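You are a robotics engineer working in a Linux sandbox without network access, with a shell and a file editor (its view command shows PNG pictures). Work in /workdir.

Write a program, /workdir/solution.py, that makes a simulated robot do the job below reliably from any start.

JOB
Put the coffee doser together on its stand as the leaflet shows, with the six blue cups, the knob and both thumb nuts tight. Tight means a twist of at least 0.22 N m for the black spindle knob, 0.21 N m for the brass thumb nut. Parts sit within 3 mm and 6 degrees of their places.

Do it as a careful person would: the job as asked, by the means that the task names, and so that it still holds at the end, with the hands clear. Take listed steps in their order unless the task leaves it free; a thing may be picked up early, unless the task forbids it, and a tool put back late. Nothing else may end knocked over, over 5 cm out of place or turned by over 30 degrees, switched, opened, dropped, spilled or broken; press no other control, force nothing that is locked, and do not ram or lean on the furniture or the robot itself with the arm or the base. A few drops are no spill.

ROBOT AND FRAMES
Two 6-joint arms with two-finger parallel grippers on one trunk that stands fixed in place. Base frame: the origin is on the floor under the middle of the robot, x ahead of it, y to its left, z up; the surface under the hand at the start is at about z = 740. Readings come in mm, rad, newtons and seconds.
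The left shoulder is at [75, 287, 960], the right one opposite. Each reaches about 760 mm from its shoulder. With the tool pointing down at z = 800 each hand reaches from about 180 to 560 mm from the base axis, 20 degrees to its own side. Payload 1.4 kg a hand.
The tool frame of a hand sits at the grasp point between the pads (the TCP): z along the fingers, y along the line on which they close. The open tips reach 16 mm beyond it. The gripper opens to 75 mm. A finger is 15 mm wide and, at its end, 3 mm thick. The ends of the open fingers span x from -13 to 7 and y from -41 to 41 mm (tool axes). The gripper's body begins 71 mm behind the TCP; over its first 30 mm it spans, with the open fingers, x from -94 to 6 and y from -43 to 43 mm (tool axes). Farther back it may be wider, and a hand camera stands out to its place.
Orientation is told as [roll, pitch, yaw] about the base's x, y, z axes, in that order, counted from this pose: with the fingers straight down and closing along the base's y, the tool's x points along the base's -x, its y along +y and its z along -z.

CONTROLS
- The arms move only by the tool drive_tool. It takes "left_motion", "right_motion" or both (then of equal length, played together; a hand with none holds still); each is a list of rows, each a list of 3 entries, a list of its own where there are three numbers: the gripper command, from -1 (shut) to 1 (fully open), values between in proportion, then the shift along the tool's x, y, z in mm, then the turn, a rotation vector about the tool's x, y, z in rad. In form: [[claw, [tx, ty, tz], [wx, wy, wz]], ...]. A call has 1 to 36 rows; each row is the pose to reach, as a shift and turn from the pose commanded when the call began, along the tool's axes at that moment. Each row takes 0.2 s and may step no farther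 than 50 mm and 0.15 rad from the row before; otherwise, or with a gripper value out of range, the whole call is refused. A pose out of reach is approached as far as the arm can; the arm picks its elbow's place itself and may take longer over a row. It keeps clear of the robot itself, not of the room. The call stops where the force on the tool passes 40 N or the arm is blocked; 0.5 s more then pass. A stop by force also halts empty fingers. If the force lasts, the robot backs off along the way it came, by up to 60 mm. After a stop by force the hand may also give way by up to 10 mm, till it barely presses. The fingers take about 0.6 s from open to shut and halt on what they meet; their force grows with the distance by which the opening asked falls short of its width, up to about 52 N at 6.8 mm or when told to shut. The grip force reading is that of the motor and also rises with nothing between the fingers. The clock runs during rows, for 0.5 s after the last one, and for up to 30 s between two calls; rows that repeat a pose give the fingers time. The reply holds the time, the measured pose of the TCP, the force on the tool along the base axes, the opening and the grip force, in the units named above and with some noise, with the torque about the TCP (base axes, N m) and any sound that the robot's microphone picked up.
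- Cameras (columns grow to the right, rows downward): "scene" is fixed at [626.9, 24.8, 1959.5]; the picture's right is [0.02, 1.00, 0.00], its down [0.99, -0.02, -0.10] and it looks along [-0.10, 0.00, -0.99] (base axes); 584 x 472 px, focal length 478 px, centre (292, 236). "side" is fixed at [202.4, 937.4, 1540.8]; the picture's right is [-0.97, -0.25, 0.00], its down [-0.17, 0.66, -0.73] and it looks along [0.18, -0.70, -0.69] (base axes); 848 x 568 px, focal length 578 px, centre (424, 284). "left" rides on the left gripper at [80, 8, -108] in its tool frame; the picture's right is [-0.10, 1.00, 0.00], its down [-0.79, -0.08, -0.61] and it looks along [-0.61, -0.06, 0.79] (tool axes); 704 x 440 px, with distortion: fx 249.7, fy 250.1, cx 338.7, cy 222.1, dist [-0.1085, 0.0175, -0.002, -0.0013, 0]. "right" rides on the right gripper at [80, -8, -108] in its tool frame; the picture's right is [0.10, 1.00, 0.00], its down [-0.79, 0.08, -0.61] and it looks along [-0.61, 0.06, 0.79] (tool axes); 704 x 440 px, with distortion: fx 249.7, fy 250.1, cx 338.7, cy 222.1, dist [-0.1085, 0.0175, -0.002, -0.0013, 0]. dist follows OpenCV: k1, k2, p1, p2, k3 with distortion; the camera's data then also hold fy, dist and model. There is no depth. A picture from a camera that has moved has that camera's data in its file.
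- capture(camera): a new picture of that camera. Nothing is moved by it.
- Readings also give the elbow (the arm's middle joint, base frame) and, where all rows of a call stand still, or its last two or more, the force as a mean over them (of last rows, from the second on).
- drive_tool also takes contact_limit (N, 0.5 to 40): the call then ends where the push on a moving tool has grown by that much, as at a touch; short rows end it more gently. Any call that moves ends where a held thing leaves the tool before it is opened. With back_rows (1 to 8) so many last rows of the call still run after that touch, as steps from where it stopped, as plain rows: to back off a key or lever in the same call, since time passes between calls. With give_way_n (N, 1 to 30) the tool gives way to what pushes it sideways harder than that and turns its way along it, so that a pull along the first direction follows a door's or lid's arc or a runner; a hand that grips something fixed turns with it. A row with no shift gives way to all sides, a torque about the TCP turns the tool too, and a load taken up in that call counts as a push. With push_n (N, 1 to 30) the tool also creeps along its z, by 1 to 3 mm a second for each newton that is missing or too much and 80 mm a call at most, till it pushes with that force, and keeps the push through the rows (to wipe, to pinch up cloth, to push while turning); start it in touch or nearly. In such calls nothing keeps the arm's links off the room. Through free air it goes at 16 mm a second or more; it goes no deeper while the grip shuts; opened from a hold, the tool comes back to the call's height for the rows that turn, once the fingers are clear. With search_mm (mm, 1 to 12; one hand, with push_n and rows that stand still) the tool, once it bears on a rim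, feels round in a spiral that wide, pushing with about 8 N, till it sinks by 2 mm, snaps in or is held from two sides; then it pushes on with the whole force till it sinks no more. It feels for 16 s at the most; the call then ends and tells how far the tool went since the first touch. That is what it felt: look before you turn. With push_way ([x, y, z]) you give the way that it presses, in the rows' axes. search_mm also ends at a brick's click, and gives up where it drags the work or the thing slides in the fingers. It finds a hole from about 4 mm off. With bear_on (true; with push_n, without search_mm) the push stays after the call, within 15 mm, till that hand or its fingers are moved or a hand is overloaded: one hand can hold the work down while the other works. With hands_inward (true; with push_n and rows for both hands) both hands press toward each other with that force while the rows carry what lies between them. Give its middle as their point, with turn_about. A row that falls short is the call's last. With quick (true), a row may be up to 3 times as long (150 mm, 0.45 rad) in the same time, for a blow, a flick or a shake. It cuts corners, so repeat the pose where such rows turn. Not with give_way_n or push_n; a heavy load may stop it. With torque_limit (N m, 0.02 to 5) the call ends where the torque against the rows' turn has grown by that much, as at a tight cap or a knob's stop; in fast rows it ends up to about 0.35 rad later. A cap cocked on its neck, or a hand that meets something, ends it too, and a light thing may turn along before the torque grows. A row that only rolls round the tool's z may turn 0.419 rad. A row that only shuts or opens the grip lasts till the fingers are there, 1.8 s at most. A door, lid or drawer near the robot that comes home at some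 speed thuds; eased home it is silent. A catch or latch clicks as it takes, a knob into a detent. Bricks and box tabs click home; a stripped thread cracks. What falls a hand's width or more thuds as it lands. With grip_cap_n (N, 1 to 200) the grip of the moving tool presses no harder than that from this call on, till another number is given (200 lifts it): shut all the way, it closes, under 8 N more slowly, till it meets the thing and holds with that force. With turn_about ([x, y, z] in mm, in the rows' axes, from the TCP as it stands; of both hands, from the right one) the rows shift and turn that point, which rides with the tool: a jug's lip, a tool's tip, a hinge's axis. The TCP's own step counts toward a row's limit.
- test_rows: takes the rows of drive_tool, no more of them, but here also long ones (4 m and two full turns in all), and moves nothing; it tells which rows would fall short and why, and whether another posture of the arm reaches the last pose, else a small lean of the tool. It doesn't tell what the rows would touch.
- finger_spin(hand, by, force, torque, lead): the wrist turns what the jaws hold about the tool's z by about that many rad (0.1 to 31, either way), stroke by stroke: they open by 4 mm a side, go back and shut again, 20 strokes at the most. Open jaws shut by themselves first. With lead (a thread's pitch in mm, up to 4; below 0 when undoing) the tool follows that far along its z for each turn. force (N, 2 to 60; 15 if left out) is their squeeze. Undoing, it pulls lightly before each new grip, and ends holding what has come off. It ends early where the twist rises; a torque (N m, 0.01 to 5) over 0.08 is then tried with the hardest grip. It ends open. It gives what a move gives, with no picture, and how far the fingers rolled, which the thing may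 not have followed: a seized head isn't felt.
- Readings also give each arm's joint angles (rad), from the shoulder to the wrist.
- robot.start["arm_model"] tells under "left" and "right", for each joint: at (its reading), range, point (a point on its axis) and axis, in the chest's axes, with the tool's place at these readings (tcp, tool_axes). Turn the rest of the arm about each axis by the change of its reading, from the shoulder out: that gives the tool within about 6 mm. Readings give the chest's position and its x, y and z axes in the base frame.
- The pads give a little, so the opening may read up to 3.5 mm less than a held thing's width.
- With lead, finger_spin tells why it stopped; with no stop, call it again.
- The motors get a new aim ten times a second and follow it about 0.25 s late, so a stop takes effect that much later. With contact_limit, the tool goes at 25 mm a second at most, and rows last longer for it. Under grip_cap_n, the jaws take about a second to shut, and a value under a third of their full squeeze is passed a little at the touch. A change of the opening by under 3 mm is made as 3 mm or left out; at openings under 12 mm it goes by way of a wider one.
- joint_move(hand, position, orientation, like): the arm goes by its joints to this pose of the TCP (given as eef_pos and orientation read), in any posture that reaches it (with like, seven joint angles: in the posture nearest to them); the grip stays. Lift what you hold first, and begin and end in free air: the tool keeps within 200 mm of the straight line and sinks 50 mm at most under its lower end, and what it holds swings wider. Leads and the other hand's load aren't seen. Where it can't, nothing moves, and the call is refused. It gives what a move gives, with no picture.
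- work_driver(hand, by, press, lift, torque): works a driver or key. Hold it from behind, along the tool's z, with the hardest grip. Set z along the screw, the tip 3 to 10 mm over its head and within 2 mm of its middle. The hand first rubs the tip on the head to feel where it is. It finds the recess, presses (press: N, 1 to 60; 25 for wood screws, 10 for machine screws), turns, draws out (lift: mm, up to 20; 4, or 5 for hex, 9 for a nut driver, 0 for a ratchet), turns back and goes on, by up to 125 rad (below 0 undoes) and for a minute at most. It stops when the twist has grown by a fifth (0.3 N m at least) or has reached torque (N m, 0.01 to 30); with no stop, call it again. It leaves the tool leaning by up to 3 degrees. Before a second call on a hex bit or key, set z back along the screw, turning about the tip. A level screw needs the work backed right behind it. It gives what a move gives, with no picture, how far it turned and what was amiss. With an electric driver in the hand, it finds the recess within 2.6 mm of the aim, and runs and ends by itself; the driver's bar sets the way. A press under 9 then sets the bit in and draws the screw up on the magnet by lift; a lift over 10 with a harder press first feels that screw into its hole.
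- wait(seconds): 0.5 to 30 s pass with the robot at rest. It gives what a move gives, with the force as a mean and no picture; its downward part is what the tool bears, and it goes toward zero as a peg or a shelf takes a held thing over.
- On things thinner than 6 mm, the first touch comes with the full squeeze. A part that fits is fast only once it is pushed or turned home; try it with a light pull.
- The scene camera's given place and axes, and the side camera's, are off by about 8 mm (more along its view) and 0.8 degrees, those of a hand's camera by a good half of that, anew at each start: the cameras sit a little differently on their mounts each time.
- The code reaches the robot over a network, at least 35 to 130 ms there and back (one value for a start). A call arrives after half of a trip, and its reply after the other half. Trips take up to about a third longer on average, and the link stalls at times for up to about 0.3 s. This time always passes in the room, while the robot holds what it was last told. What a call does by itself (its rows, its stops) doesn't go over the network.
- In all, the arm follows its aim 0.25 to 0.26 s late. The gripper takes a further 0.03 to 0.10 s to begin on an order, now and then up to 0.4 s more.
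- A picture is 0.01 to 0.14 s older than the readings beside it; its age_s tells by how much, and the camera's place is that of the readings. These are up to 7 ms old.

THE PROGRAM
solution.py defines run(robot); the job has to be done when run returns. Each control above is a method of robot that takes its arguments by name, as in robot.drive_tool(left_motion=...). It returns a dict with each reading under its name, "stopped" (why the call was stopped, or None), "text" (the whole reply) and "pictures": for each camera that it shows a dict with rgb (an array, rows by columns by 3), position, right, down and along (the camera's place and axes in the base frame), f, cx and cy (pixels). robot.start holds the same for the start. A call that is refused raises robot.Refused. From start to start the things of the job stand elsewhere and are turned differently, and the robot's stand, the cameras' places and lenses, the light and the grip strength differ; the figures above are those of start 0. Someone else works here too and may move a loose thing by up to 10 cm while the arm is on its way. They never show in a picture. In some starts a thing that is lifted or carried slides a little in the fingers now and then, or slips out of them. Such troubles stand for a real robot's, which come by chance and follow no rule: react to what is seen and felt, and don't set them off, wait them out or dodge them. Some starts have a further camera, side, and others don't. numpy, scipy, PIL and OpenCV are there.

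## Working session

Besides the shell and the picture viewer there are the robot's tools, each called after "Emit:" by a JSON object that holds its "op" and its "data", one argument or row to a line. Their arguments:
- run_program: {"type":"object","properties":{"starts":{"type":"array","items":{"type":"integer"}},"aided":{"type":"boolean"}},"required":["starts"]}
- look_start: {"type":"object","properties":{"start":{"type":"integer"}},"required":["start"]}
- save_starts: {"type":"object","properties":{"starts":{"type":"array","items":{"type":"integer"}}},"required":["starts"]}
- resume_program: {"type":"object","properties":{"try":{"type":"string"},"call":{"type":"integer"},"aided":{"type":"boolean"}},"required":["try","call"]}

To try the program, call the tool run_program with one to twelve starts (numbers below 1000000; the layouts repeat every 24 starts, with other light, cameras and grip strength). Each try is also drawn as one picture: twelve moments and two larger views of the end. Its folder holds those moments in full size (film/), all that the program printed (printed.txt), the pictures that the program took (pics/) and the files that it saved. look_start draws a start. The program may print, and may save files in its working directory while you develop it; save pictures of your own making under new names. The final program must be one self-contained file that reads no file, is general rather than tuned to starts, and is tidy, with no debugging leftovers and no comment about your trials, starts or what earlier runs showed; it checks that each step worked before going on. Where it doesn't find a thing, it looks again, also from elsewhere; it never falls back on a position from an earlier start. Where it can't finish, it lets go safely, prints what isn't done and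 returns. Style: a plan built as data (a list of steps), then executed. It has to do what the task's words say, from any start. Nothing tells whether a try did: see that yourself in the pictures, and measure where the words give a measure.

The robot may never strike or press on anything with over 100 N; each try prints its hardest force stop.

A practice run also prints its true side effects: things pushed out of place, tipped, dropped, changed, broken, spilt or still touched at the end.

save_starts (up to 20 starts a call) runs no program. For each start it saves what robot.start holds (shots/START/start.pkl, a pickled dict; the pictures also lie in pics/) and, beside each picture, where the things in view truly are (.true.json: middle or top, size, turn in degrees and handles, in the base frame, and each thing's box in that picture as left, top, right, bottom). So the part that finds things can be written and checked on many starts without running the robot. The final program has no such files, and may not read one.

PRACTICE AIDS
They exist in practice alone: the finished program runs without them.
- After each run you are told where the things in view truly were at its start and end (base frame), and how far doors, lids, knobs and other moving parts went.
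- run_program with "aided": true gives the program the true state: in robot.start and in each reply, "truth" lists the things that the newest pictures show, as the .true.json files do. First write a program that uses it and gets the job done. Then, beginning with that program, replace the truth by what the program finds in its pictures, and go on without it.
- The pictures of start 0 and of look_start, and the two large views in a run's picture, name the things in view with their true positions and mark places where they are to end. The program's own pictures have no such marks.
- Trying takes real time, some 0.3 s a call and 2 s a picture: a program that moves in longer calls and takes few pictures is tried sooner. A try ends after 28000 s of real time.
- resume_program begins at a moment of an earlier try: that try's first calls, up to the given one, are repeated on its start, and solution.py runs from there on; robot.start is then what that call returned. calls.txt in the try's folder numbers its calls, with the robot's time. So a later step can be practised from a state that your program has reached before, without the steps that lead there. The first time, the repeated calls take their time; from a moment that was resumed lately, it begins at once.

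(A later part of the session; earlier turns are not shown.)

```bash
cd /workdir; cat src/d_vision.py src/e_arm.py
```

```text
# ---------------------------------------------------------------- pictures

def ramp(value, start, end):
    return np.clip((value - start) / (end - start), 0, 1)


class View:
    """A picture with its lens, its pose and whatever of the robot's hand stands in its way."""

    def __init__(self, picture):
        self.rgb = np.asarray(picture['rgb'], np.float32)
        self.height, self.width = self.rgb.shape[:2]
        self.focus = np.array([picture['f'], picture.get('fy', picture['f'])], float)
        self.centre = np.array([picture['cx'], picture['cy']], float)
        self.lens = np.array(picture.get('dist', np.zeros(5)), float)
        axes = np.array([picture['right'], picture['down'], picture['along']], float).T
        self.pose = frame(picture['position'], Rotation.from_matrix(axes).as_matrix())
        self.smooth = cv2.GaussianBlur(self.rgb, (0, 0), 0.7)
        self.gx = cv2.Sobel(self.smooth, cv2.CV_32F, 1, 0, scale=1 / 8)
        self.gy = cv2.Sobel(self.smooth, cv2.CV_32F, 0, 1, scale=1 / 8)
        self.noise = max(float(np.median(np.sqrt((self.gx[::3, ::3] ** 2).mean(2)))), 0.25)
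        self.mount = self.gap = self.table_colour = self.edge_maps = self.colour_maps = None

    def project(self, P):
        """Pixels of points in the camera's frame."""
        z = np.maximum(P[..., 2], 1e-3)
        x, y = np.clip(P[..., 0] / z, -2.6, 2.6), np.clip(P[..., 1] / z, -2.6, 2.6)
        k1, k2, p1, p2, k3 = self.lens
        r2 = x * x + y * y
        k = 1 + r2 * (k1 + r2 * (k2 + r2 * k3))
        u, v = x * k + 2 * p1 * x * y + p2 * (r2 + 2 * x * x), y * k + p1 * (r2 + 2 * y * y) + 2 * p2 * x * y
        return np.stack([u, v], -1) * self.focus + self.centre

    def pixels(self, points):
        return self.project(apply(inv(self.pose), points))

    def inside(self, uv, border=4):
        return ((uv > border) & (uv < np.array([self.width, self.height]) - border)).all(-1)

    def normals(self, points, directions):
        t = unit(self.pixels(points + 0.05 * directions) - self.pixels(points))
        return np.stack([-t[..., 1], t[..., 0]], -1)

    def sees(self, points, things=()):
        """Which points lie in the picture and behind neither the hand nor one of the things."""
        seen, eye = self.inside(self.pixels(points)), origin(self.pose)
        if self.mount is not None:
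            P, lens = apply(self.mount @ inv(self.pose), points), origin(self.mount)
            seen &= (P[:, 2] - lens[2]) > 0.62 * (lens[0] - P[:, 0])
            for finger in finger_frames(self.gap):
                seen[seen] = ~hidden(FINGER, apply(inv(finger), P[seen]), apply(inv(finger), [lens])[0])
        for thing in things:
            seen[seen] = ~thing.hides(points[seen], eye)
        return seen

    def sight(self, points, things):
        """The pixels of a block of points, and which of them are seen; with `things` None, nothing hides them."""
        uv = self.pixels(points)
        return uv, self.inside(uv) if things is None else self.sees(points.reshape(-1, 3), things).reshape(uv.shape[:-1])

    def sample(self, image, uv):
        uv = np.atleast_3d(uv).astype(np.float32)
        return cv2.remap(image, uv[..., 0], uv[..., 1], cv2.INTER_LINEAR, borderMode=cv2.BORDER_REPLICATE)

    def match(self, uv, normals, blur):
        """How far along its normal each point lies from the nearest clear edge, and how sure that is."""
        offsets = np.arange(-np.ceil(2.5 * blur), np.ceil(2.5 * blur) + 0.1, 0.5)
        nx, ny = normals[:, None, :1], normals[:, None, 1:]
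        at, tangent = uv[:, None] + offsets[:, None] * normals[:, None], np.concatenate([-ny, nx], -1)
        gx, gy = (np.mean([self.sample(g, at + s * tangent) for s in (-1.3, 0, 1.3)], 0) for g in (self.gx, self.gy))
        across, along = (np.sqrt((g ** 2).mean(2)) for g in (gx * nx + gy * ny, gy * nx - gx * ny))
        before, here, after = across[:, :-2], across[:, 1:-1], across[:, 2:]
        where = offsets[1:-1] + np.clip((before - after) / np.minimum(4 * (before - 2 * here + after), -1e-9), -0.25, 0.25)
        strength = np.maximum(across - along, 0)[:, 1:-1]
        weight = (here >= before) * (here > after) * (strength / (strength + 6 * self.noise)) ** 2
        weight = weight * np.exp(-0.5 * (where / blur) ** 2)
        total = weight.sum(1)
        return (weight * where).sum(1) / (total + 1e-9), total / (total + 0.12)

    def edge_score(self, uv, normals):
        """How much more edge than usual runs across each normal."""
        if self.edge_maps is None:
            maps = []
            for c, s in ring(1, 16)[:8].tolist():
                across, along = (np.sqrt((g ** 2).mean(2)) for g in (self.gx * c + self.gy * s, self.gy * c - self.gx * s))
                strength = np.maximum(across - along, 0)
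                strength = cv2.GaussianBlur(strength / (strength + 5 * self.noise), (0, 0), 1.0)
                maps.append(strength - cv2.blur(strength, (15, 15)))
            self.edge_maps = np.array(maps) * 4
        way = np.round(np.arctan2(normals[..., 1], normals[..., 0]) * 8 / np.pi).astype(int) % 8
        return self.edge_maps[(way, *self.index(uv))]

    def index(self, uv):
        uv = (uv + 0.5).astype(int)
        return np.clip(uv[..., 1], 0, self.height - 1), np.clip(uv[..., 0], 0, self.width - 1)

    def measure_table(self, things):
        points = np.array(list(product(range(280, 700, 12), range(-560, 560, 12), [TABLE])))
        return np.median(self.smooth[self.index(self.pixels(points[self.sees(points, things)]))], 0)

    def colour_score(self, colour, uv):
        """How much each pixel looks like that colour; all are told by their difference from the table's."""
        if self.colour_maps is None:
            r, g, b = np.moveaxis(np.log((self.smooth + 6) / (self.table_colour + 6)), 2, 0)
            light, blue, green = (r + g + b) / 3, b - r, g - (r + b) / 2
            plain = ramp(blue, -0.55, -0.4) * ramp(blue, 0.25, 0.1)
            glare = ramp(self.smooth.min(2), 205, 235) * ramp(light, 0.08, 0.16)
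            grey = np.maximum(plain * ramp(blue, -0.05, -0.12), glare)
            table = ramp(blue, -0.16, -0.08) * ramp(blue, 0.25, 0.12) * ramp(light, -0.9, -0.6) * (1 - glare)
            self.colour_maps = dict(
                blue=ramp(blue, 0.1, 0.3), gold=ramp(blue, -0.3, -0.55) * ramp(green, -0.08, 0.02),
                red=ramp(blue, -0.25, -0.5) * ramp(green, -0.08, -0.2), black=plain * ramp(light, -0.25, -0.55),
                white=grey * ramp(light, -0.15, 0.15), grey=grey * ramp(light, -1.0, -0.6), table=table,
                clear=table * ramp(light, -0.55, -0.4), light=light)
        return self.colour_maps[colour][self.index(uv)]


# ---------------------------------------------------------------- fitting models to a picture

def visible_edges(view, thing, things):
    """Points and directions, in the thing's own frame, of those of its edges that the picture should show.

    With `things` None, nothing hides them."""
    eye = origin(view.pose)
    step = max(1.2, 3 * norm(thing.middle() - eye) / view.focus[0])
    P, T = outline(thing.solids, thing.local([eye])[0], step)
    if things is None:
        return P, T
    seen = view.sees(apply(thing.pose, P), [other for other in things if other is not thing])
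    return P[seen], T[seen]


def adjust(view, things, doubts, camera_doubt, blurs=(3, 2, 1.5, 1, 1), others=()):
    """Moves the camera and the things, each as far as its covariance allows, so that their edges meet the picture's.

    Things with no covariance in `doubts` stay, a held thing goes with the camera, and `others` only hide things.
    Returns how surely each point on each thing's edges was found, and what the picture tells of the camera's pose.
    """
    free = [thing for thing in things if thing in doubts]
    prior = [np.linalg.inv(c) for c in [camera_doubt] + [doubts[thing] for thing in free]]
    moved, support = np.zeros(6 * len(prior)), {}
    H = np.zeros((len(moved), len(moved)))
    for i, blur in enumerate(blurs):
        if i in (0, len(blurs) - 2):
            edges = {thing: visible_edges(view, thing, [*things, *others]) for thing in things}
        H, b = np.zeros_like(H), np.zeros_like(moved)
        for k, weight in enumerate(prior):
            H[6 * k:6 * k + 6, 6 * k:6 * k + 6], b[6 * k:6 * k + 6] = weight, -weight @ moved[6 * k:6 * k + 6]
        for thing, (P, T) in edges.items():
            if len(P) < 8:
                continue
            W = apply(thing.pose, P)
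            uv, normals = view.pixels(W), view.normals(W, T @ thing.pose[:3, :3].T)
            offset, sure = view.match(uv, normals, blur)
            support[thing] = sure
            g = np.stack([((view.pixels(W + step) - uv) * normals).sum(1) / 0.01 for step in 0.01 * np.eye(3)], 1)
            J = np.zeros((len(P), len(moved)))
            if thing.state != 'held':
                J[:, :6] = -np.c_[g, np.cross(W - origin(view.pose), g)]
            if thing in doubts:
                k = 6 + 6 * free.index(thing)
                J[:, k:k + 6] = np.c_[g, np.cross(W - origin(thing.pose), g)]
            H += 0.4 * (J.T * sure) @ J
            b += 0.4 * (J.T * sure) @ offset
        step = np.linalg.solve(H, b) * (1.4 if blur > 1.5 else 1.0)
        moved += step
        for k, thing in enumerate(free):
            thing.pose = twisted(thing.pose, step[6 + 6 * k:12 + 6 * k])
        before, view.pose = view.pose, twisted(view.pose, step[:6])
        for thing in things:
            if thing.state == 'held':
                thing.pose = view.pose @ inv(before) @ thing.pose
    return support, np.linalg.inv(np.linalg.inv(H)[:6, :6]) - prior[0]


def share(support, things):
    """The share of these things' edges that was found."""
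    sure = np.concatenate([support.get(thing, []) for thing in things])
    return sure.mean() if len(sure) else 0.0


def lock_on(view, things, pivot, doubt, others=()):
    """Searches the twists about the pivot, within a wide covariance, for the move that brings the things' edges
    onto the picture's."""
    edges = [(thing, *visible_edges(view, thing, [*things, *others])) for thing in things]
    if sum(len(P) for _, P, _ in edges) < 8:
        return np.eye(4)
    W = np.vstack([apply(thing.pose, P) for thing, P, _ in edges])
    T = np.vstack([T @ thing.pose[:3, :3].T for thing, _, T in edges])
    W, T = W[::len(W) // 300 + 1], T[::len(W) // 300 + 1]
    normals, random = view.normals(W, T), np.random.default_rng(0)
    scatter, best = np.linalg.cholesky(doubt), np.zeros((1, 6))
    for count, scale in ((5000, 1.1), (60, 0.35), (60, 0.2), (40, 0.1), (40, 0.05)):
        tries = np.vstack([best, (best[:, None] + scale * random.normal(size=(len(best), count, 6)) @ scatter.T).reshape(-1, 6)])
        uv = view.pixels(apply(twisted(pivot, tries) @ inv(pivot), W))
        best = tries[np.argsort(-(view.edge_score(uv, normals) * view.inside(uv)).sum(1))[:25]]
    return twisted(pivot, best[0]) @ inv(pivot)


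def find_mount(view, mount):
    """Where the hand's camera sits, from the outline of the open fingers in its picture."""
    lines = [segment(a, b, 1.8) for a, b in ((TIP, KNEE), (KNEE, HEEL), (PAD_FRONT, PAD_BACK), (BLADE, PAD_FRONT))]
    P, T = (np.vstack(a) for a in zip(*lines))
    fingers = finger_frames(view.gap)
    W, T = np.vstack([apply(f, P) for f in fingers]), np.vstack([T @ f[:3, :3].T for f in fingers])
    view.pose = mount
    normals = view.normals(W, T)
    inward = np.repeat([view.pixels(apply(f, [(-5, 7, -30)]))[0] for f in fingers], len(P), 0) - view.pixels(W)
    inward = normals * np.sign((inward * normals).sum(1, keepdims=True))
    shifts = np.array(list(product(np.arange(-12, 12.1, 1.5), repeat=3)))
    uv, light = view.pixels(W - shifts[:, None]), np.log(view.smooth.mean(2) + 14)
    contrast = np.clip(view.sample(light, uv - 2 * inward) - view.sample(light, uv + 2 * inward), -0.3, 0.5).mean(1)
    view.pose = shift(*shifts[contrast.argmax()]) @ mount
    prior = np.linalg.inv(spread(4, 4, 4, 0.007, 0.007, 0.007))
    for blur in (3, 2, 2, 1.5, 1, 1, 1):
        uv = view.pixels(W)
        offset, sure = view.match(uv, normals, blur)
        moved = view.project(apply(inv(twisted(view.pose, 1e-4 * np.eye(6))), W))
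        J = ((moved - uv) * normals).sum(2) / 1e-4
        step = np.linalg.solve((J * sure) @ J.T + prior, (J * sure) @ offset + prior @ between(view.pose, mount))
        view.pose = twisted(view.pose, step)
    return view.pose


# ---------------------------------------------------------------- searching for things

def template(view, thing):
    """The thing's edges, and points inside and just outside its silhouette, along the outer axes."""
    eye, middle = origin(view.pose), thing.middle()
    pixel = norm(middle - eye) / view.focus[0]
    P, T = outline(thing.solids, thing.local([eye])[0], max(2.5 * pixel, thing.size / 7))
    u = unit(np.cross(middle - eye, [0.6, 0.8, 0.01]))
    v = unit(np.cross(middle - eye, u))
    grid = np.linspace(-1, 1, 21) * (1.15 * thing.size + 4 * pixel)
    plane = (middle + grid[:, None, None] * u + grid[:, None] * v).reshape(-1, 3)
    covered = hidden(thing.solids, thing.local(2 * plane - eye), thing.local([eye])[0]).reshape(21, 21).astype(np.uint8)
    grown = [cv2.dilate(covered, np.ones((n, n), np.uint8)).ravel() > 0 for n in (3, 5)]
    inner, outer = plane[covered.ravel() > 0], plane[grown[1] & ~grown[0]]
    return apply(thing.pose, P), T @ thing.pose[:3, :3].T, inner[::len(inner) // 50 + 1], outer[::len(outer) // 40 + 1]


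def seen_mean(values, seen):
    return (values * seen).sum(1) / np.maximum(seen.sum(1), 0.4 * seen.shape[1] + 1)


def likeness(view, thing, shifts, things=None):
    """How well the picture shows the thing at each of these shifts from its pose; hidden points don't count."""
    edges, directions, inner, outer = template(view, thing)
    (edges_at, edges_seen), (inner_at, inner_seen), (outer_at, outer_seen) = (
        view.sight(points + shifts[:, None], things) for points in (edges, inner, outer))
    colour, table = view.colour_score(thing.kind.colour, inner_at), view.colour_score('table', outer_at)
    if thing.kind.colour == 'clear':
        around = (view.colour_score('light', outer_at) * table).sum(1) / (table.sum(1) + 1e-6)
        colour = 1.6 * colour * ramp(around[:, None] - view.colour_score('light', inner_at), 0.03, 0.12)
    edge = view.edge_score(edges_at, view.normals(edges, directions))
    return seen_mean(edge, edges_seen) + seen_mean(colour, inner_seen) * (0.6 + 0.4 * seen_mean(table, outer_seen))


def collides(thing, things):
    points = apply(thing.pose, outline(thing.solids, UP * 1e4, 8.0)[0])
    return any(norm(other.middle() - thing.middle()) < other.size + thing.size and other.distance(points).min() < -5
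               for other in things) or any(other.name == thing.name and norm(other.middle() - thing.middle()) < 15
                                           for other in things)

< truncated lines 267-269 >
...  """The best places for such a thing among the spots on the table, as (score, thing), best first.

    `rest` is its pose at the table's origin, and `things` are those that are known to be there."""
    probe, found = Thing(name, rest), []
    spots = np.c_[spots, np.zeros(len(spots))]
    spots = spots[view.inside(view.pixels(spots + probe.middle()), -20)]
    if len(spots) == 0:
        return []
    hints = spots[:, None] + apply(rest, outline(probe.solids, UP * 1e4, probe.size / 2)[0][::4] * [0.7, 0.7, 1])
    spots = spots[view.colour_score(probe.kind.colour, view.pixels(hints)).mean(1) > 0.3]
    cell = norm(spots.mean(0) + probe.middle() - origin(view.pose)) / 6 if len(spots) else 1
    cells = np.unique(np.round(spots / cell), axis=0, return_inverse=True)[1].ravel()
    for k, yaw in product(np.unique(cells), yaws):
        group = spots[cells == k]
        probe.pose = upright(*group.mean(0), yaw) @ rest
        scores = likeness(view, probe, group - group.mean(0))
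        found += [(scores[i], group[i], yaw) for i in np.argsort(-scores)[:40]]
    tried, results = [], []
    for _, spot, yaw in sorted(found, key=lambda f: -f[0]):
        if len(tried) == 2 * count + 5:
            break
        probe = Thing(name, upright(*spot, yaw) @ rest)
        if all(norm(spot - other) > 0.6 * min(probe.size, 40) for other in tried) and not collides(probe, things):
            tried.append(spot)
            results.append((polish(view, probe, things, len(yaws) == 1), probe))
    return apart(results, things)[:count]


def search_near(view, thing, things):
    """Searches close to where the thing is thought to be, and at all headings if it has fallen over."""
    x, y, _ = thing.middle()
    yaws = np.arange(0, 360, 6) * DEG if tilt_of(thing.pose) > 30 * DEG else [0.0]
    return search(view, thing.name, shift(-x, -y) @ thing.pose, (x, y) + grid(-27, 27, -27, 27, 3), yaws, things)


def apart(found, things):
    """Those (score, thing) that overlap neither a known thing nor a better one, best first."""
    best = []
    for score, probe in sorted(found, key=lambda f: -f[0]):
        if not collides(probe, things + [other for _, other in best]):
            best.append((score, probe))
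    return best


def polish(view, thing, things, spin):
    """Fits a thing that lies on the table to the picture, after trying all of its turns if `spin`; gives its score."""
    if spin and thing.name in ('plate', 'rotor', 'disc'):
        poses, scores = thing.pose @ turn(2, np.arange(0, thing.kind.period, 5 * DEG)), []
        adjust(view, [thing], {thing: ON_TABLE}, STILL, (2, 1.5), things)
        poses[:, :3, 3] = origin(thing.pose)
        for thing.pose in poses:
            scores.append(likeness(view, thing, np.zeros((1, 3)))[0])
        thing.pose = poses[np.argmax(scores)]
    adjust(view, [thing], {thing: ON_TABLE}, STILL, (2, 1.5, 1, 1), things)
    return likeness(view, thing, np.zeros((1, 3)), things)[0]


def grid(x0, x1, y0, y1, step):
    return np.array(list(product(np.arange(x0, x1 + 0.1, step), np.arange(y0, y1 + 0.1, step))))


STILL = spread(0, 0, 0, 0, 0, 0)
ON_TABLE = spread(4, 4, 0, 0, 0, 0.08)


# ---------------------------------------------------------------- one arm

OPEN = 75.0
FRICTION = np.array([7.4, 13.0, 8.0, 8.0, 9.2, 7.0]) * 1e-3       # how far each joint trails its command
PLAY = np.array([2.4, 0, 0, 0, 1.2, 0]) * 1e-3                    # how far its reading runs ahead of it
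STIFFNESS = np.array([80.0, 80.0, 80.0, 40.0, 10.0, 10.0])        # N m / rad
MID_POSTURE = np.array([0, 0.7, 1.2, 1.0, 1.57, 0])
# What may differ between read and true pose: the joints' zeros, sag and gain, the tool's seat and the shoulder's.
FLAW_SIZES = np.r_[[0.04] * 6, [0.01] * 6, [0.01] * 6, 3, 3, 3, [0.01] * 3, 15, 15, 4, 0.008, 0.008, 0.02]


class Trouble(Exception):
    """A step went wrong in a way that a new attempt may mend."""


def gravity(side, q, load):
    """The torque that the arm's weight and its load put on each joint."""
    tool, points, axes = chain(side, q)
    centres = [(points[..., k, :] + points[..., k + 1, :]) / 2 for k in (1, 2, 3)]
    centres += [origin(tool) - 110 * tool[..., :3, 2] - 35 * tool[..., :3, 0], origin(tool)]
    torque = 0
    for centre, mass, last in zip(centres, (1.5, 1.0, 0.7, 0.9, load), (1, 2, 3, 5, 5)):
        lever = np.cross(centre[..., None, :] - points, -UP * 9.81e-3 * mass)
        torque = torque + (axes * lever).sum(-1) * (np.arange(6) <= last)
    return torque


def flawed(side, q, load, flaws):
    """The tool's true pose at these readings."""
    zero, sag, gain, seat, base = np.moveaxis(flaws.reshape(flaws.shape[:-1] + (5, 6)), -2, 0)
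    tool = chain(side, q + zero + sag * gravity(side, q, load) + gain * (q - MID_POSTURE))[0]
    mount = shift(*shoulder(side))
    return twisted(mount, base) @ inv(mount) @ tool @ twisted(np.eye(4), seat)


def eased(count):
    """Shares of a way for so many rows, with a soft start and a softer end."""
    u = np.arange(1, count + 1) / count
    return np.clip(u + (np.sin(np.pi * u) * 0.15 - np.sin(2 * np.pi * u) * 0.07), 0, 1)


class Arm:
    """Moves one arm by true poses: it learns how its readings err and makes up for the joints' friction."""

    def __init__(self, robot, hand):
        self.robot, self.hand, self.side = robot, hand, SIDE[hand]
        self.flaws, self.flaw_doubt = np.zeros(30), np.diag(FLAW_SIZES ** 2)
        self.sightings, self.latest = [], None
        self.mount = nominal_mount(self.side)
        self.opening, self.load, self.held, self.hold, self.least_gap = OPEN, 0.0, None, None, 0.0
        self.bias, self.drag = np.zeros(6), np.zeros(6)
        self.aim = self.q = np.delete(robot.start[hand + '_joint angles'], 2)
        self.read(robot.start)

    def read(self, reply):
        q = np.delete(reply[self.hand + '_joint angles'], 2)
        position = origin(chain(self.side, q)[0])
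        J = jacobian(self.side, q, position)[:3]
        q = q + np.linalg.solve(J.T @ J + 1.2e5 * np.eye(6), J.T @ (reply[self.hand + '_eef_pos'] - position))
        pulled = np.abs(self.aim - q) > 0.002
        self.q = np.where(pulled, q - PLAY * np.sign(self.aim - q), np.clip(self.q, q - PLAY, q + PLAY))
        self.gap = reply[self.hand + '_finger_gap']
        self.reply, self.reading = reply, q

    # ---- read and true poses

    def pose_at(self, q):
        T = flawed(self.side, q, self.load, self.flaws)
        if self.latest is None:
            return T
        seen_at, rest = self.latest
        return twisted(T, rest * np.exp(-(norm(q - seen_at)[..., None] / 0.8) ** 2))

    def pose(self):
        return self.pose_at(self.q)

    def skeleton(self):
        """Points along the middle of the arm and the hand."""
        tool, joints, _ = chain(self.side, self.q)
        corners = [*joints[1:5], *apply(tool, [(-44, 0, -90), (0, 0, -20)])]
        return np.vstack([segment(a, b, 30)[0] for a, b in zip(corners, corners[1:])] + [origin(tool @ self.mount)])

    def joints_for(self, T):
        read = T
        for _ in range(4):
            q = solve_joints(self.side, read)
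            read = chain(self.side, q)[0] @ inv(self.pose_at(q)) @ T
        return solve_joints(self.side, read)

    def true_joints(self, q):
        T = self.pose_at(q)
        T[..., :3, 3] = origin(chain(self.side, q)[0])
        return solve_joints(self.side, T)

    def margin(self, q):
        return np.minimum(joint_margin(q), joint_margin(self.true_joints(q)))

    def camera_model(self, q, load):
        """The camera's pose at these readings, and how it changes with each flaw."""
        T = flawed(self.side, q, load, self.flaws) @ self.mount
        nudged = flawed(self.side, q, load, self.flaws + np.diag(FLAW_SIZES * 1e-3)) @ self.mount
        return T, between(T, nudged).T / (FLAW_SIZES * 1e-3)

    def camera_doubt(self):
        J = self.camera_model(self.q, self.load)[1]
        return J @ self.flaw_doubt @ J.T + spread(0.8, 0.8, 0.8, 0.004, 0.004, 0.004)

    def learn(self, camera, information):
        """Fits the arm's flaws anew, with one more picture that tells where its camera truly is."""
        scatter = spread(0.5, 0.5, 0.5, 0.002, 0.002, 0.002)
        self.sightings.append((self.q, self.load, camera, information @ np.linalg.inv(np.eye(6) + scatter @ information)))
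        for _ in range(3 if len(self.sightings) < 8 else 1):
            H, b = np.diag(FLAW_SIZES ** -2.0), -self.flaws / FLAW_SIZES ** 2
            for q, load, seen, weight in self.sightings:
                T, J = self.camera_model(q, load)
                miss = between(T, seen)
                if len(self.sightings) > 7:
                    weight = weight / max(1.0, miss @ weight @ miss / 20)
                H, b = H + J.T @ weight @ J, b + J.T @ weight @ miss
            self.flaw_doubt = np.linalg.inv(H)
            self.flaws = self.flaws + self.flaw_doubt @ b
        self.latest = self.q, between(flawed(self.side, self.q, self.load, self.flaws), camera @ inv(self.mount))

    # ---- moving

    def command(self, control, aim, opening, **arguments):
        """Calls one of the robot's controls, which is to leave the arm with this aim, and checks the reply."""
        try:
            reply = control(**arguments)
        except self.robot.Refused as refusal:
            raise Trouble(f'a move of the {self.hand} arm was refused: {refusal}')
        self.aim, self.opening = np.array(aim), opening
        self.read(reply)
        if reply['stopped'] or 'out of reach' in reply['text']:
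            self.aim = self.reading
            raise Trouble(f'the {self.hand} arm was stopped: {reply["stopped"] or "out of reach"}')
        if self.held and not self.grips():
            raise Trouble(f'the {self.held.name} has slipped out')

    def send(self, aims, openings, **options):
        """Commands the joints through these angles, a row each."""
        for i in range(0, len(aims), 36):
            rows = inv(chain(self.side, self.aim)[0]) @ chain(self.side, np.array(aims[i:i + 36]))[0]
            motion = [[float(np.clip(2 * opening / OPEN - 1, -1, 1)), twist[:3].tolist(), twist[3:].tolist()]
                      for opening, twist in zip(openings[i:], between(np.eye(4), rows))]
            self.command(self.robot.drive_tool, aims[i:i + 36][-1], openings[i:i + 36][-1],
                         **{self.hand + '_motion': motion}, **options)

    def grips(self):
        return self.gap > self.least_gap

    def set_fingers(self, opening):
        self.send([self.aim] * 3, [opening] * 3)

    def rest(self, seconds):
        self.read(self.robot.wait(seconds=seconds))

    def anchor(self):
        """Commands the last aim outright, since a stop leaves the robot's own aim unknown.  Only for free air."""
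        T = chain(self.side, self.aim)[0]
        self.command(self.robot.joint_move, self.aim, self.opening, hand=self.hand, position=origin(T).tolist(),
                     orientation=Rotation.from_matrix((T @ DOWN)[:3, :3]).as_euler('xyz').tolist(),
                     like=list(self.reply[self.hand + '_joint angles']))

    def give(self, q, wrench):
        """How far beyond these angles the joints must be commanded to bear the load and exert the wrench."""
        J = jacobian(self.side, q, origin(chain(self.side, q)[0]))
        wrench = (np.asarray(wrench, float) + np.r_[UP * 9.81 * self.load, 0, 0, 0]) * [1e-3, 1e-3, 1e-3, 1, 1, 1]
        return self.bias + (wrench[..., None, :] @ J)[..., 0, :] / STIFFNESS

    def drive(self, path, opening=None, wrench=None, rest=2, **options):
        """Sets the fingers, then takes the joints along the path of readings, commanding each ahead by its friction.

        `wrench` is what the tool is to exert; without one it is taken to move through free air.  Where the elbow's
        true angle parts from its reading, as near full stretch, the arm goes slowly so that the hand keeps its way."""
        path, start = np.array(path), self.q
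        opening = self.opening if opening is None else opening
        aims, before, last = [self.aim] * (opening != self.opening), self.q, self.aim
        stops = np.vstack([start, path])
        drifts = np.abs(np.diff((self.true_joints(stops) - stops)[:, 2]))
        for q, give, drift in zip(path, self.give(path, np.zeros(6) if wrench is None else wrench), drifts):
            self.drag = np.clip(self.drag + (q - before) / 0.002, -1, 1)
            aim = np.clip(q + give + FRICTION * self.drag, JOINT_LOW, JOINT_HIGH)
            step = between(chain(self.side, last)[0], chain(self.side, aim)[0])
            count = int(max(norm(step[:3]) / 45, norm(step[3:]) / 0.14, drift / 0.01)) + 1
            aims += [last + (aim - last) * (k + 1) / count for k in range(count)]
            before, last = q, aim
        self.send(aims + [last] * rest, [opening] * (len(aims) + rest), **options)
        DEBUG.drive(self, start, path, wrench)  #dbg
        if wrench is None:
            self.bias = self.bias + 0.3 * np.clip(path[-1] - self.q, -0.02, 0.02) * (np.abs(self.q - start) > 0.01)

    def line(self, goal, speed=20.0, start=None):
        """The path of readings along a straight line, at about `speed` mm a row."""
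        start = self.pose() if start is None else start
        way = between(start, goal)
        count = int(max(norm(way[:3]), 300 * norm(way[3:])) / speed) + 2
        return self.joints_for(twisted(start, eased(count)[:, None] * way))

    def settle(self, goal, point, within=0.5, tries=8):
        """Nudges the joints, the wrist's most of all, till a point of the tool is where `goal` has it."""
        target = apply(goal, [point])[0]
        weights = np.array([1, 1, 0.3, 40, 40, 40]) ** 2
        for i in range(tries + 1):
            pose = self.pose()
            at = apply(pose, [point])[0]
            miss = np.r_[target - at, between(pose, goal)[3:]]
            if i == tries or (norm(miss[:2]) < within and abs(miss[2]) < 3 * within and norm(miss[3:]) < 0.015):
                return norm(miss[:2])
            J = jacobian(self.side, self.q, at)
            best = None
            for moving in ([3], [4], [3, 4], [3, 4, 5], [0, 3, 4, 5], [2, 3, 4, 5], [1, 2, 3, 4, 5], [0, 1, 2, 3, 4, 5]):
                step = np.zeros(6)
                step[moving] = np.linalg.solve((J[:, moving].T * weights) @ J[:, moving], (J[:, moving].T * weights) @ miss)
                cost = weights @ (J @ step - miss) ** 2 + (weights @ (0.002 * J[:, moving]) ** 2).sum()
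                if best is None or cost < best[0]:
                    best = cost, step
            step, lag = best[1], self.aim - self.q - self.give(self.q, np.zeros(6))
            way = np.sign(step) * (np.abs(step) > 0.0008)
            slack = np.clip(0.75 * FRICTION - way * lag, 0, 1.75 * FRICTION)
            aim = np.where(way == 0, self.aim, self.aim + step + way * slack)
            self.drag = np.where(way == 0, self.drag, way)
            self.send([aim] * 2, [self.opening] * 2)
```

```bash
cd /workdir; cat src/f_bench.py src/g_planner.py
```

```text
# ---------------------------------------------------------------- looking at the bench

WORK_AREA = (150, 860, -620, 690)
SURE = {'stand': 1.2, 'leaflet': 1.0, 'holder': 1.75, 'hopper': 1.5}     # scores from which these count as seen
CLEAR, FAIR, FAINT = 2.35, 1.6, 1.1                                      # scores for how well a thing shows
DOUBTS = {'loose': spread(3, 3, 0, 0, 0, 0.04), 'placed': spread(0.4, 0.4, 0.3, 0.003, 0.003, 0.02),
          'held': spread(0.8, 0.8, 0.8, 0.015, 0.015, 0.02)}
SLIDE = spread(5, 0.5, 5, 0.01, 0.1, 0.01)
ASTRAY = spread(10, 10, 10, 0.035, 0.035, 0.02)
Fit = namedtuple('Fit', 'quality camera poses support information')


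class Bench:
    """What is known of the things on the table, and the ways of finding it out."""

    def __init__(self, robot):
        self.robot, self.things, self.table_colours = robot, [Thing('trunk', np.eye(4))], {}
        self.arms = [Arm(robot, hand) for hand in SIDE]
        self.denied = []

    def all(self, name, state=None):
        return [thing for thing in self.things if thing.name == name and state in (None, thing.state)]

    def one(self, name):
        return self.all(name)[0]

    def others(self, thing):
        return [other for other in self.things if other is not thing]

    def denials(self, thing):
        """How often a hand's camera has failed to show such a thing at that place."""
        return sum(other.name == thing.name and norm(origin(other.pose - thing.pose)) < 20 for other in self.denied)

    def picture(self, camera):
        view = View(self.robot.capture(camera=camera)['pictures'][camera])
        if camera not in self.table_colours:
            self.table_colours[camera] = view.measure_table(self.things)
        view.table_colour = self.table_colours[camera]
        return view

    # ---- the scene camera

    def overview(self):
        """A picture of the scene, with the camera's pose fitted to the known things."""
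        view = self.picture('scene')
        known = [thing for thing in self.things if thing.name in GRIPS or thing.name == 'stand']
        adjust(view, known, {}, spread(4, 4, 4, 0.004, 0.004, 0.004), (2, 1.5, 1, 1))
        return view

    def find(self, view, name, spots, count=1):
        """Up to so many such things that the picture shows on the table, besides the known ones."""
        things, rest, yaws = self.things, shift(z=TABLE), [0.0]
        if name == 'leaflet':
            rest, yaws = rest @ turn(0, np.pi / 2), np.arange(-12, 13, 3) * DEG
        elif name == 'stand':
            yaws = np.arange(-8, 9, 4) * DEG
        elif name == 'bridge':
            yaws = np.arange(0, 180, 6) * DEG
        elif name == 'hopper':
            things = [thing for thing in things if thing.name != 'holder']
        found = search(view, name, rest, spots, yaws, things, 3 if name == 'hopper' else count)
        if name == 'hopper':
            hints = found + search(view, 'holder', rest, spots, yaws, things, 3)
            found += [self.hopper_in_holder(view, origin(hint.pose), things) for _, hint in hints]
        if name in TOPPLED and sum(score > CLEAR for score, _ in found) < count:
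            lying = search(view, name, toppled(name), spots[::2], np.arange(0, 360, 20) * DEG, things, count)
            found += [(score - 0.3, thing) for _, rough in lying for score, thing in search_near(view, rough, things)]
        needed = SURE.get(name, 1.8)
        if view.mount is not None:
            found, needed = [(np.nan_to_num(self.shows(view, thing)), thing) for _, thing in found], CLEAR
        found = apart([(score - 0.3 * self.denials(thing), thing) for score, thing in found], things)
        print('   find', name, [(round(float(s), 2), origin(t.pose).round(1).tolist(), round(tilt_of(t.pose) / DEG)) for s, t in found[:count]])  #dbg
        return [thing for score, thing in found[:count] if score > needed]

    def hopper_in_holder(self, view, place, things):
        """The hopper and the holder under it show only dimly, so they are scored together."""
        hopper = Thing('hopper', shift(*place[:2], TABLE + 6))
        score = polish(view, hopper, things, False)
        holder = Thing('holder', shift(*origin(hopper.pose)[:2], TABLE))
        return score + min(polish(view, holder, things, False), 1.4) - 0.8, hopper

    def missing(self):
        """How many things of each kind have yet to be found."""
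        return {name: kind.count - len(self.all(name)) for name, kind in KINDS.items() if kind.count > len(self.all(name))}

    def take_stock(self, view, area=WORK_AREA):
        for name, count in self.missing().items():
            self.things += self.find(view, name, grid(*area, 7 if name in ('bridge', 'leaflet') else 4), count)

    def gone(self, view):
        """The loose things that have left their places, of those that the arms don't hide from the scene camera."""
        eye, links, gone = origin(view.pose), np.vstack([arm.skeleton() for arm in self.arms]), []
        for thing in self.things:
            if thing.state == 'loose' and norm(np.cross(unit(thing.middle() - eye), links - eye)).min() > 60 + thing.size:
                probe = Thing(thing.name, thing.pose)
                score = polish(view, probe, self.others(thing), False)
                if score < 0.6 * thing.score - 0.1 or norm(probe.middle() - thing.middle()) > 8:
                    print('   gone', thing.name, origin(thing.pose), round(score, 2), origin(probe.pose))  #dbg
                    gone.append(thing)
                else:
                    thing.score = score
        return gone

    def survey(self):
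        """Forgets the things that are gone, and looks for them anew."""
        view = self.overview()
        for thing in self.gone(view):
            self.things.remove(thing)
        self.take_stock(view)
        self.gone(view)         # notes how well each thing shows

    # ---- the hands' cameras

    def hand_view(self, arm):
        view = self.picture(arm.hand)
        view.mount, view.gap, view.pose = arm.mount, arm.gap, arm.pose() @ arm.mount
        return view

    def shows(self, view, thing, instead_of=None):
        """How clearly the picture shows the thing where it is thought to be; NaN if too little of it is in sight."""
        things = self.others(instead_of or thing)
        if len(visible_edges(view, thing, things)[0]) < 0.3 * len(visible_edges(view, thing, None)[0]) + 4:
            return np.nan
        found = share(adjust(view, [thing], {}, STILL, (1,), things)[0], [thing])
        score = likeness(view, thing, np.zeros((1, 3)), things)[0] + 3 * found
        if score < 2.6: print('   shows', thing.name, round(score, 2), round(found, 2))  #dbg
        return score

    def seek_near(self, view, thing):
        """How clearly the picture shows the thing, which is moved a little if it shows much better so."""
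        score, things = self.shows(view, thing), [other for other in self.others(thing) if other.name != 'holder']
        if score < CLEAR:
            for _, probe in search_near(view, thing, things):
                better = self.shows(view, probe, thing)
                if better > max(score + 0.3, FAIR):
                    print('   shifted', between(thing.pose, probe.pose))  #dbg
                    thing.pose, score = probe.pose, better
        return score

    def search_for(self, view, thing, pivot, doubt):
        """Moves the thing about the pivot, within a wide covariance, if the picture shows it clearly better so."""
        things, fits = self.others(thing), []
        for move in (np.eye(4), lock_on(view, [thing], pivot, doubt, things)):
            probe = Thing(thing.name, move @ thing.pose)
            support = adjust(view, [probe], {probe: DOUBTS['held']}, STILL, (2, 1.5, 1, 1), things)[0]
            fits.append((share(support, [probe]), probe.pose))
        moved = between(pivot, fits[1][1] @ inv(fits[0][1]) @ pivot)
        print('   slide', fits[0][0], fits[1][0], between(fits[0][1], fits[1][1]) * [1, 1, 1, 1e3, 1e3, 1e3]) if fits[1][0] > fits[0][0] + 0.03 else 0  #dbg
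        if fits[1][0] > fits[0][0] + 0.06 + 0.02 * min(moved @ np.linalg.solve(doubt + DOUBTS['held'], moved), 10):
            print('   SLID')  #dbg
            thing.pose = fits[1][1]

    def follow_slide(self, arm, view):
        """Finds the held thing anew if it has slid between the pads."""
        tool = view.pose @ inv(arm.mount)
        axes = np.kron(np.eye(2), tool[:3, :3])
        arm.held.pose = tool @ inv(arm.hold)
        self.search_for(view, arm.held, tool, axes @ SLIDE @ axes.T)
        arm.hold = inv(arm.held.pose) @ tool

    def fit_view(self, arm, view, doubts, doubt):
        """Fits the camera and the things near it to the picture, and leaves all as it was."""
        camera = view.pose
        near = [thing for thing in self.things if thing.name not in ('leaflet', 'trunk', 'holder')
                and norm(thing.middle() - origin(camera)) < 330 + 2 * thing.size]
        doubts = {**{thing: DOUBTS[thing.state] for thing in near if thing.state in DOUBTS}, **doubts}
        before = {thing: thing.pose for thing in near}
        if doubt[3:, 3:].trace() > 0.02 ** 2:
            view.pose = inv(lock_on(view, [thing for thing in near if thing is not arm.held], camera, doubt)) @ camera
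        if arm.held:
            arm.held.pose = view.pose @ inv(arm.mount) @ inv(arm.hold)
        support, information = adjust(view, near, doubts, doubt, others=[t for t in self.things if t not in near])
        firm = [thing for thing in near if thing.state in ('fixed', 'placed') and thing in support]
        quality = share(support, firm) if sum(len(support[thing]) for thing in firm) > 80 else None
        fit = Fit(quality, view.pose, {thing: thing.pose for thing in support}, support, information)
        view.pose = camera
        for thing in near:
            thing.pose = before[thing]
        return fit

    def look(self, arm, doubts=None, view=None):
        """Takes a picture with the hand's camera and learns from it the hand's pose and those of the things in sight."""
        for patient in (True, False):
            view, doubt = view or self.hand_view(arm), arm.camera_doubt()
            if arm.held:
                self.follow_slide(arm, view)
            fit = self.fit_view(arm, view, doubts or {}, doubt)
            if fit.quality is not None and fit.quality < 0.55:
                wide = self.fit_view(arm, view, doubts or {}, doubt + ASTRAY)
                print('   wide', fit.quality, wide.quality)  #dbg
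                fit = wide if (wide.quality or 0) > fit.quality + 0.06 else fit
            surprise = between(view.pose, fit.camera)
            if not patient or surprise @ np.linalg.solve(doubt + ASTRAY / 16, surprise) < 16:
                break
            print('   surprise', surprise * [1, 1, 1, 1e3, 1e3, 1e3])  #dbg
            arm.rest(3.0)
            view = None
        predicted = view.pose  #dbg
        view.pose, view.support = fit.camera, fit.support
        seen = [thing for thing in fit.poses if share(fit.support, [thing]) > (0.3 if thing.name == 'hopper' else 0.4)]
        for thing in seen:
            thing.pose = fit.poses[thing]
        if arm.held in seen:
            arm.hold = inv(arm.held.pose) @ view.pose @ inv(arm.mount)
        if any(thing is not arm.held for thing in seen):
            arm.learn(view.pose, fit.information)
        DEBUG.look(self, arm, view, predicted)  #dbg
        return view


# ---------------------------------------------------------------- keeping clear of things

TAUT = 0.45                                 # the elbow's angle at the longest reach that is used
BERTH = {'trunk': 18, 'leaflet': 10}        # these are known less well, so they are given more room


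@lru_cache
def hand_surfaces(step):
    return (np.vstack([hull.surface(step) for hull in FINGER]), np.vstack([hull.surface(2.5 * step) for hull in BODY]),
            CAMERA_CASE.surface(2 * step))


def hand_cloud(arm, opening, step):
    """Points on the hand in its tool frame, and the room that each of them needs."""
    finger, body, case = hand_surfaces(step)
    stalk = segment(apply(arm.mount, [(0, 0, -14)])[0], (0, 0, -150), 10)[0]
    points = np.vstack([apply(f, finger) for f in finger_frames(opening)] + [body, stalk, apply(arm.mount, case)])
    return points, np.r_[np.tile(3 * ramp(finger[:, 2], -10, -50), 2), [3] * len(body), [6] * len(stalk), [1] * len(case)]


def clearance(arm, q, opening, things, step=4.0, carried=None):
    """How near the arm comes to the table and to each of the things at each of these readings, up to 20 mm."""
    points, room = hand_cloud(arm, opening, step)
    if carried is not None:
        points, room = np.vstack([points, carried]), np.r_[room, np.zeros(len(carried))]
    tool = arm.pose_at(q)
    read, joints, _ = chain(arm.side, q)
    shares = np.linspace(0, 1, 4)[:, None]
    links = [joints[:, k, None] + shares * (joints[:, k + 1, None] - joints[:, k, None]) * 0.8 ** (k == 2) for k in (2, 3)]
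    points = np.concatenate([apply(tool, points), apply(tool @ inv(read), np.concatenate(links, 1))], 1)
    room = np.r_[room, [45] * 8]
    low, high = points.min(0) - room[:, None], points.max(0) + room[:, None]
    gaps = [(points[..., 2] - TABLE - room).min(1)]
    for thing in things:
        extra = BERTH.get(thing.name, 0)
        body = apply(thing.pose, skin(thing.name))
        start, end = body.min(0) - 22 - extra, body.max(0) + 22 + extra
        some = np.flatnonzero(((high > start) & (low < end)).all(1))
        P, needs = points[:, some], room[some, None]
        poses, which = np.nonzero(((P > start - needs) & (P < end + needs)).all(2))
        P, gap = thing.local(P[poses, which]), np.full(len(q), 20.0)
        P[:, 2] = np.where(P[:, 2] > thing.low, np.maximum(P[:, 2], thing.waist), P[:, 2])
        np.minimum.at(gap, poses, np.min([solid.distance(P) for solid in thing.solids], 0) - needs[which, 0] - extra)
        gaps.append(gap)
    return np.array(gaps).T


def gaps_along(arm, path, things):
    """The clearance of the arm and its load from where it is along a path of readings."""
    carried = apply(inv(arm.hold), skin(arm.held.name)) if arm.held else None
    things = [thing for thing in things if thing is not arm.held]
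    return clearance(arm, np.vstack([arm.q, path]), max(arm.gap, arm.opening), things, 8.0, carried)


def within_reach(arm, T, bend=0.6):
    """The pose, drawn toward the shoulder till the elbow is bent so much and all joints are within their limits."""
    inward = unit((shoulder(arm.side) - origin(T)) * [1, 1, 0])
    poses = shift(*(np.arange(0, 400, 4)[:, None] * inward).T) @ T
    q = arm.joints_for(poses)
    return poses[((np.minimum(q, arm.true_joints(q))[:, 2] > bend) & (arm.margin(q) > 0.01)).argmax()]


def way_up(arm, height, things):
    """A path of readings that lifts the hand so far: straight up, or at a slant if something is in the way."""
    ways = [UP] + [unit([x, y, z]) for z in (1.5, 0.3) for x, y in ring(1, 8)]
    paths = []
    for way in ways:
        path = arm.line(within_reach(arm, shift(*height * way) @ arm.pose(), TAUT), 10)
        gaps = gaps_along(arm, path, things)
        paths.append((max((np.minimum(gaps[0] - 2, 4) - gaps).max(), 0) + 3 * (way[2] < 1), path))
        if paths[0][0] < 3:
            break
    return min(paths, key=lambda p: p[0])[1]


def route(arm, goal, things):
    """A path of readings to the goal that passes above all things."""
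    start, end, routes = arm.pose(), arm.joints_for(goal), []
    hang = 50 if arm.held else 20
    lowest = 0 if norm((origin(goal) - origin(start))[:2]) < 60 else TABLE + 100 + hang
    for height in (lowest, 900, 930, 960, 990, 1020, 1060, 1100):
        tops = [arm.joints_for(within_reach(arm, shift(z=max(height - T[2, 3], 0)) @ T)) if T[2, 3] < height else q
                for T, q in ((start, arm.q), (goal, end))]
        stops = np.array([arm.q, *tops, end])
        ends = between(arm.pose_at(stops[:-1]), arm.pose_at(stops[1:]))
        marks = np.r_[0, np.cumsum(np.maximum(norm(ends[:, :3]), 280 * norm(ends[:, 3:])) + 1e-6)]
        along = marks[-1] * eased(int(marks[-1] / 28) + 3)
        path = np.stack([np.interp(along, marks, joint) for joint in stops.T], 1)
        gaps = gaps_along(arm, np.stack([(np.vstack([arm.q, path[:-1]]) + path) / 2, path], 1).reshape(-1, 6), things)
        away = np.r_[0, np.c_[(np.r_[0, along[:-1]] + along) / 2, along].ravel()][:, None]
        wanted = np.minimum(np.minimum(gaps[0] - 2 + 0.2 * away, gaps[-1] - 2 + 0.2 * (marks[-1] - away)), 18)
        routes.append((min((gaps - wanted).min(), 1000 * joint_margin(stops[1:3]).min()), path))
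        if routes[-1][0] >= 0:
            break
    lack, path = max(routes, key=lambda r: r[0])
    if lack < 0: print('   route lacks', lack)  #dbg
    if lack < -12:
        raise Trouble(f'the {arm.hand} arm has no free way')
    return path


# ---------------------------------------------------------------- choosing grasps

# width: what the pads meet.  tip: the fingertips' height over the part's foot.  top: where the gripped face ends.
# room: how much wider the fingers pass.  mass is in kg.
# spots: the ways to grip, each at x and y on the part, so much higher, and with a roll and an extra yaw in degrees.
Grip = namedtuple('Grip', 'width tip top room mass spots')
Spot = namedtuple('Spot', 'cost x y z roll yaw', defaults=(0,) * 6)


def heights(*extra, yaws=(0,)):
    """Spots round the part's axis: the usual one, and higher ones at a rising cost."""
    return [Spot()] + [Spot((k + 1) ** 2, z=z, yaw=yaw) for k, z in enumerate(extra) for yaw in (yaws if k else (0,))]


FINE = (0, 3.3, 6.7)
GRIPS = {
    'plate': Grip(26.0, 12.5, 22.0, 9, 0.26, heights()),
    'rotor': Grip(37.8, 14.0, 36.0, 9, 0.33, heights()),
    'cup': Grip(32.8, 17.0, 36.0, 8, 0.02, heights(10, 18)),
    'disc': Grip(31.4, 9.5, 24.0, 9, 0.26, heights()),
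    'spacer': Grip(21.2, 20.0, 45.0, 9, 0.02, heights(13)),
    'knob': Grip(39.0, 7.0, 21.0, 11, 0.03, heights(4, 9, yaws=FINE)),
    'bridge': Grip(46.2, 2.5, 12.0, 8, 0.3, [Spot(abs(x) / 25 + abs(roll) / 4, x=x, roll=roll)
                                              for x in (-45, -32, -20, 20) for roll in (-4, 0, 4)]),
    'nut': Grip(27.6, 3.5, 15.0, 10, 0.05, heights(3, 5, yaws=FINE)),
    'hopper': Grip(3.0, 68.0, 84.0, 17, 0.05, [Spot(y=39), Spot(y=-39)]),
    'lid': Grip(22.4, 15.0, 31.0, 10, 0.05, heights(6, 9.5, yaws=FINE)),
}
LEANS = np.array([-32, -24, -14, 8, 16, 23, 30, 35, 40, 44, 47, 50, 52, 53.5, 55, 56.5, 58, 60, 62, 64]) * DEG
YAWS = np.arange(36) * 10 * DEG
Grasp = namedtuple('Grasp', 'cost thing arm hold goal')


@lru_cache
def holds_of(name):
    """The tool's poses in the part's frame, by lean, spot and yaw."""
    grip, poses = GRIPS[name], []
    for lean, (_, x, y, z, roll, yaw) in product(LEANS, grip.spots):
        R = turn(0, roll * DEG) @ pointing(0, lean)
        lowest = min(apply(R @ finger, [PAD_FRONT, PAD_BACK, TIP])[:, 2].min() for finger in finger_frames(grip.width))
        ahead, aside, _ = apply(R, [(-1, 0, 14.6 - max((grip.top - grip.tip - z) / 2, 4.5))])[0]
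        poses.append(turn(2, YAWS + yaw * DEG) @ shift(x - ahead, y - aside, grip.tip + z - lowest) @ R)
    return np.reshape(poses, (len(LEANS), len(grip.spots), len(YAWS), 4, 4))


def hold_costs(arm, name):
    """What each hold costs in itself: infinite where the hand is in the part's way."""
    grip = GRIPS[name]
    costs = ((LEANS[:, None, None] - 20 * DEG) / (25 * DEG)) ** 2 + np.array(grip.spots)[:, :1] + 0 * YAWS
    if name == 'bridge':
        costs[..., np.arange(36) % 18 > 0] = np.inf
    if name != 'hopper':
        points, room = hand_cloud(arm, grip.width + grip.room, 4.0)
        gaps = Thing(name, np.eye(4)).distance(apply(holds_of(name)[:, :, 0], points)) - room
        costs[gaps.min(-1) < 0] = np.inf
    return costs


def reach_costs(arm, tools, rise):
    """What these poses cost the arm if it has to get so much higher too: infinite where it can't."""
    q = arm.joints_for(tools)
    margin = np.minimum(arm.margin(q), arm.margin(arm.joints_for(shift(z=rise) @ tools)) + 0.02)
    costs = 4 * np.exp(-np.maximum(margin, 0) / 0.12) + 0.5 * q[..., 5] ** 2 + 0.5 * (q[..., 4] - 1.57) ** 2
    return np.where(margin > 0.03, costs, np.inf)


def place_costs(arm, name, pose, things, rise, wanted=True):
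    """What each hold costs with the part at this pose: infinite where it is out of reach or hits something."""
    tools, grip = pose @ holds_of(name), GRIPS[name]
    costs = np.where(wanted, reach_costs(arm, tools, rise), np.inf)
    fits = np.isfinite(costs)
    if fits.any():
        near = [thing for thing in things if norm(thing.middle() - origin(pose)) < thing.size + 300]
        gaps = clearance(arm, arm.joints_for(tools[fits]), grip.width + grip.room, near)
        crowding = 4 * np.exp(-gaps[:, 1:] / 3).sum(1) + 2 * np.exp(-gaps[:, 0] / 3) - 3 * np.minimum(gaps.min(1), 0)
        limits = [-2.5] + [-4 if thing.state == 'fixed' else 0.5 for thing in near]
        costs[fits] += np.where((gaps > limits).all(1), crowding, np.inf)
    return costs


def pick_costs(bench, part, things):
    """For each arm, what each hold costs with the part where it lies among these things."""
    own = {arm: hold_costs(arm, part.name) for arm in bench.arms}
    things = [thing for thing in things if thing is not part]
    return {arm: own[arm] + place_costs(arm, part.name, part.pose, things, 25, own[arm] < np.inf) for arm in own}


def least(costs):
    return min(arm_costs.min() for arm_costs in costs.values())


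def turned_costs(costs):
    """The costs of the holds for each turn of the part in place."""
    return np.array([np.roll(costs, -k, -1) for k in range(len(YAWS))])


def like_turns(name):
    """For each turn of a part: 0 if it leaves the part looking the same, else infinite."""
    return np.where(np.arange(len(YAWS)) % (round(KINDS[name].period / YAWS[1]) or 1) == 0, 0, np.inf)


def best_grasp(thing, arm, at_start, at_goal, goal, turn_costs):
    """The cheapest hold that serves at both ends, where the part may end turned at these costs."""
    total = at_start + turned_costs(at_goal) + turn_costs[:, None, None, None]
    k, *index = np.unravel_index(total.argmin(), total.shape)
    return Grasp(total.min(), thing, arm, holds_of(thing.name)[tuple(index)], goal @ turn(2, YAWS[k]))


def free_spots(bench, view, thing):
    """Places on the table with room for the part, and what its nearness to other things costs there at each turn."""
    spots = np.vstack([grid(200, 640, -520, 560, 35), origin(thing.pose)[:2]])
    poses = shift(*spots.T, TABLE)[:, None] @ turn(2, YAWS if thing.name == 'bridge' else YAWS[:1])
    rim = outline(thing.solids, UP * 1e4, thing.size / 5)[0] * [1, 1, 0]
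    points = apply(poses, np.vstack([rim, rim / 2, rim + 14 * unit(rim)]) + 2 * UP)
    gaps = np.min([other.distance(points + UP * other.waist * (other.name == 'hopper')).min(-1)
                   for other in bench.others(thing)], 0)
    bare = (view.colour_score('table', view.pixels(points)) > 0.5) | (thing.distance(points) < 12)
    costs = np.where((gaps > 0) & (bare.mean(-1) > 0.95), 3 * np.exp(-gaps / 15), np.inf)
    return [(pose[0], cost + 0 * YAWS) for pose, cost in zip(poses, costs) if np.isfinite(cost).any()]


def best_stopover(bench, thing, at_start, at_goal=None, away=0, ghosts=()):
    """The cheapest way to a place on the table, at least so far away, from which the part can go on in a new hold.

    `at_start` and `at_goal` hold each arm's costs.  `ghosts` are parts that will be there later."""
    name, holds, things = thing.name, holds_of(thing.name), [*bench.others(thing), *ghosts]
    spots = [spot for spot in free_spots(bench, bench.overview(), thing) if norm(origin(spot[0]) - origin(thing.pose)) >= away]

    def plan(pose, turn_costs, at_stop):
        if at_goal:
            turn_costs = turn_costs + np.min([(turned_costs(at_stop[arm]) + at_goal[arm]).min((1, 2, 3)) for arm in at_goal], 0)
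        return min((best_grasp(thing, arm, at_start[arm], at_stop[arm], pose, turn_costs) for arm in at_start), key=cost_of)

    def roughly(spot):
        return plan(*spot, {arm: reach_costs(arm, spot[0] @ holds, 0) for arm in bench.arms}).cost

    plans = [plan(*spot, {arm: place_costs(arm, name, spot[0], things, 30) for arm in bench.arms})
             for spot in sorted(spots, key=roughly)[:6]]
    return min(plans, key=cost_of, default=Grasp(np.inf, thing, None, None, None))


def cost_of(grasp):
    return grasp.cost
```

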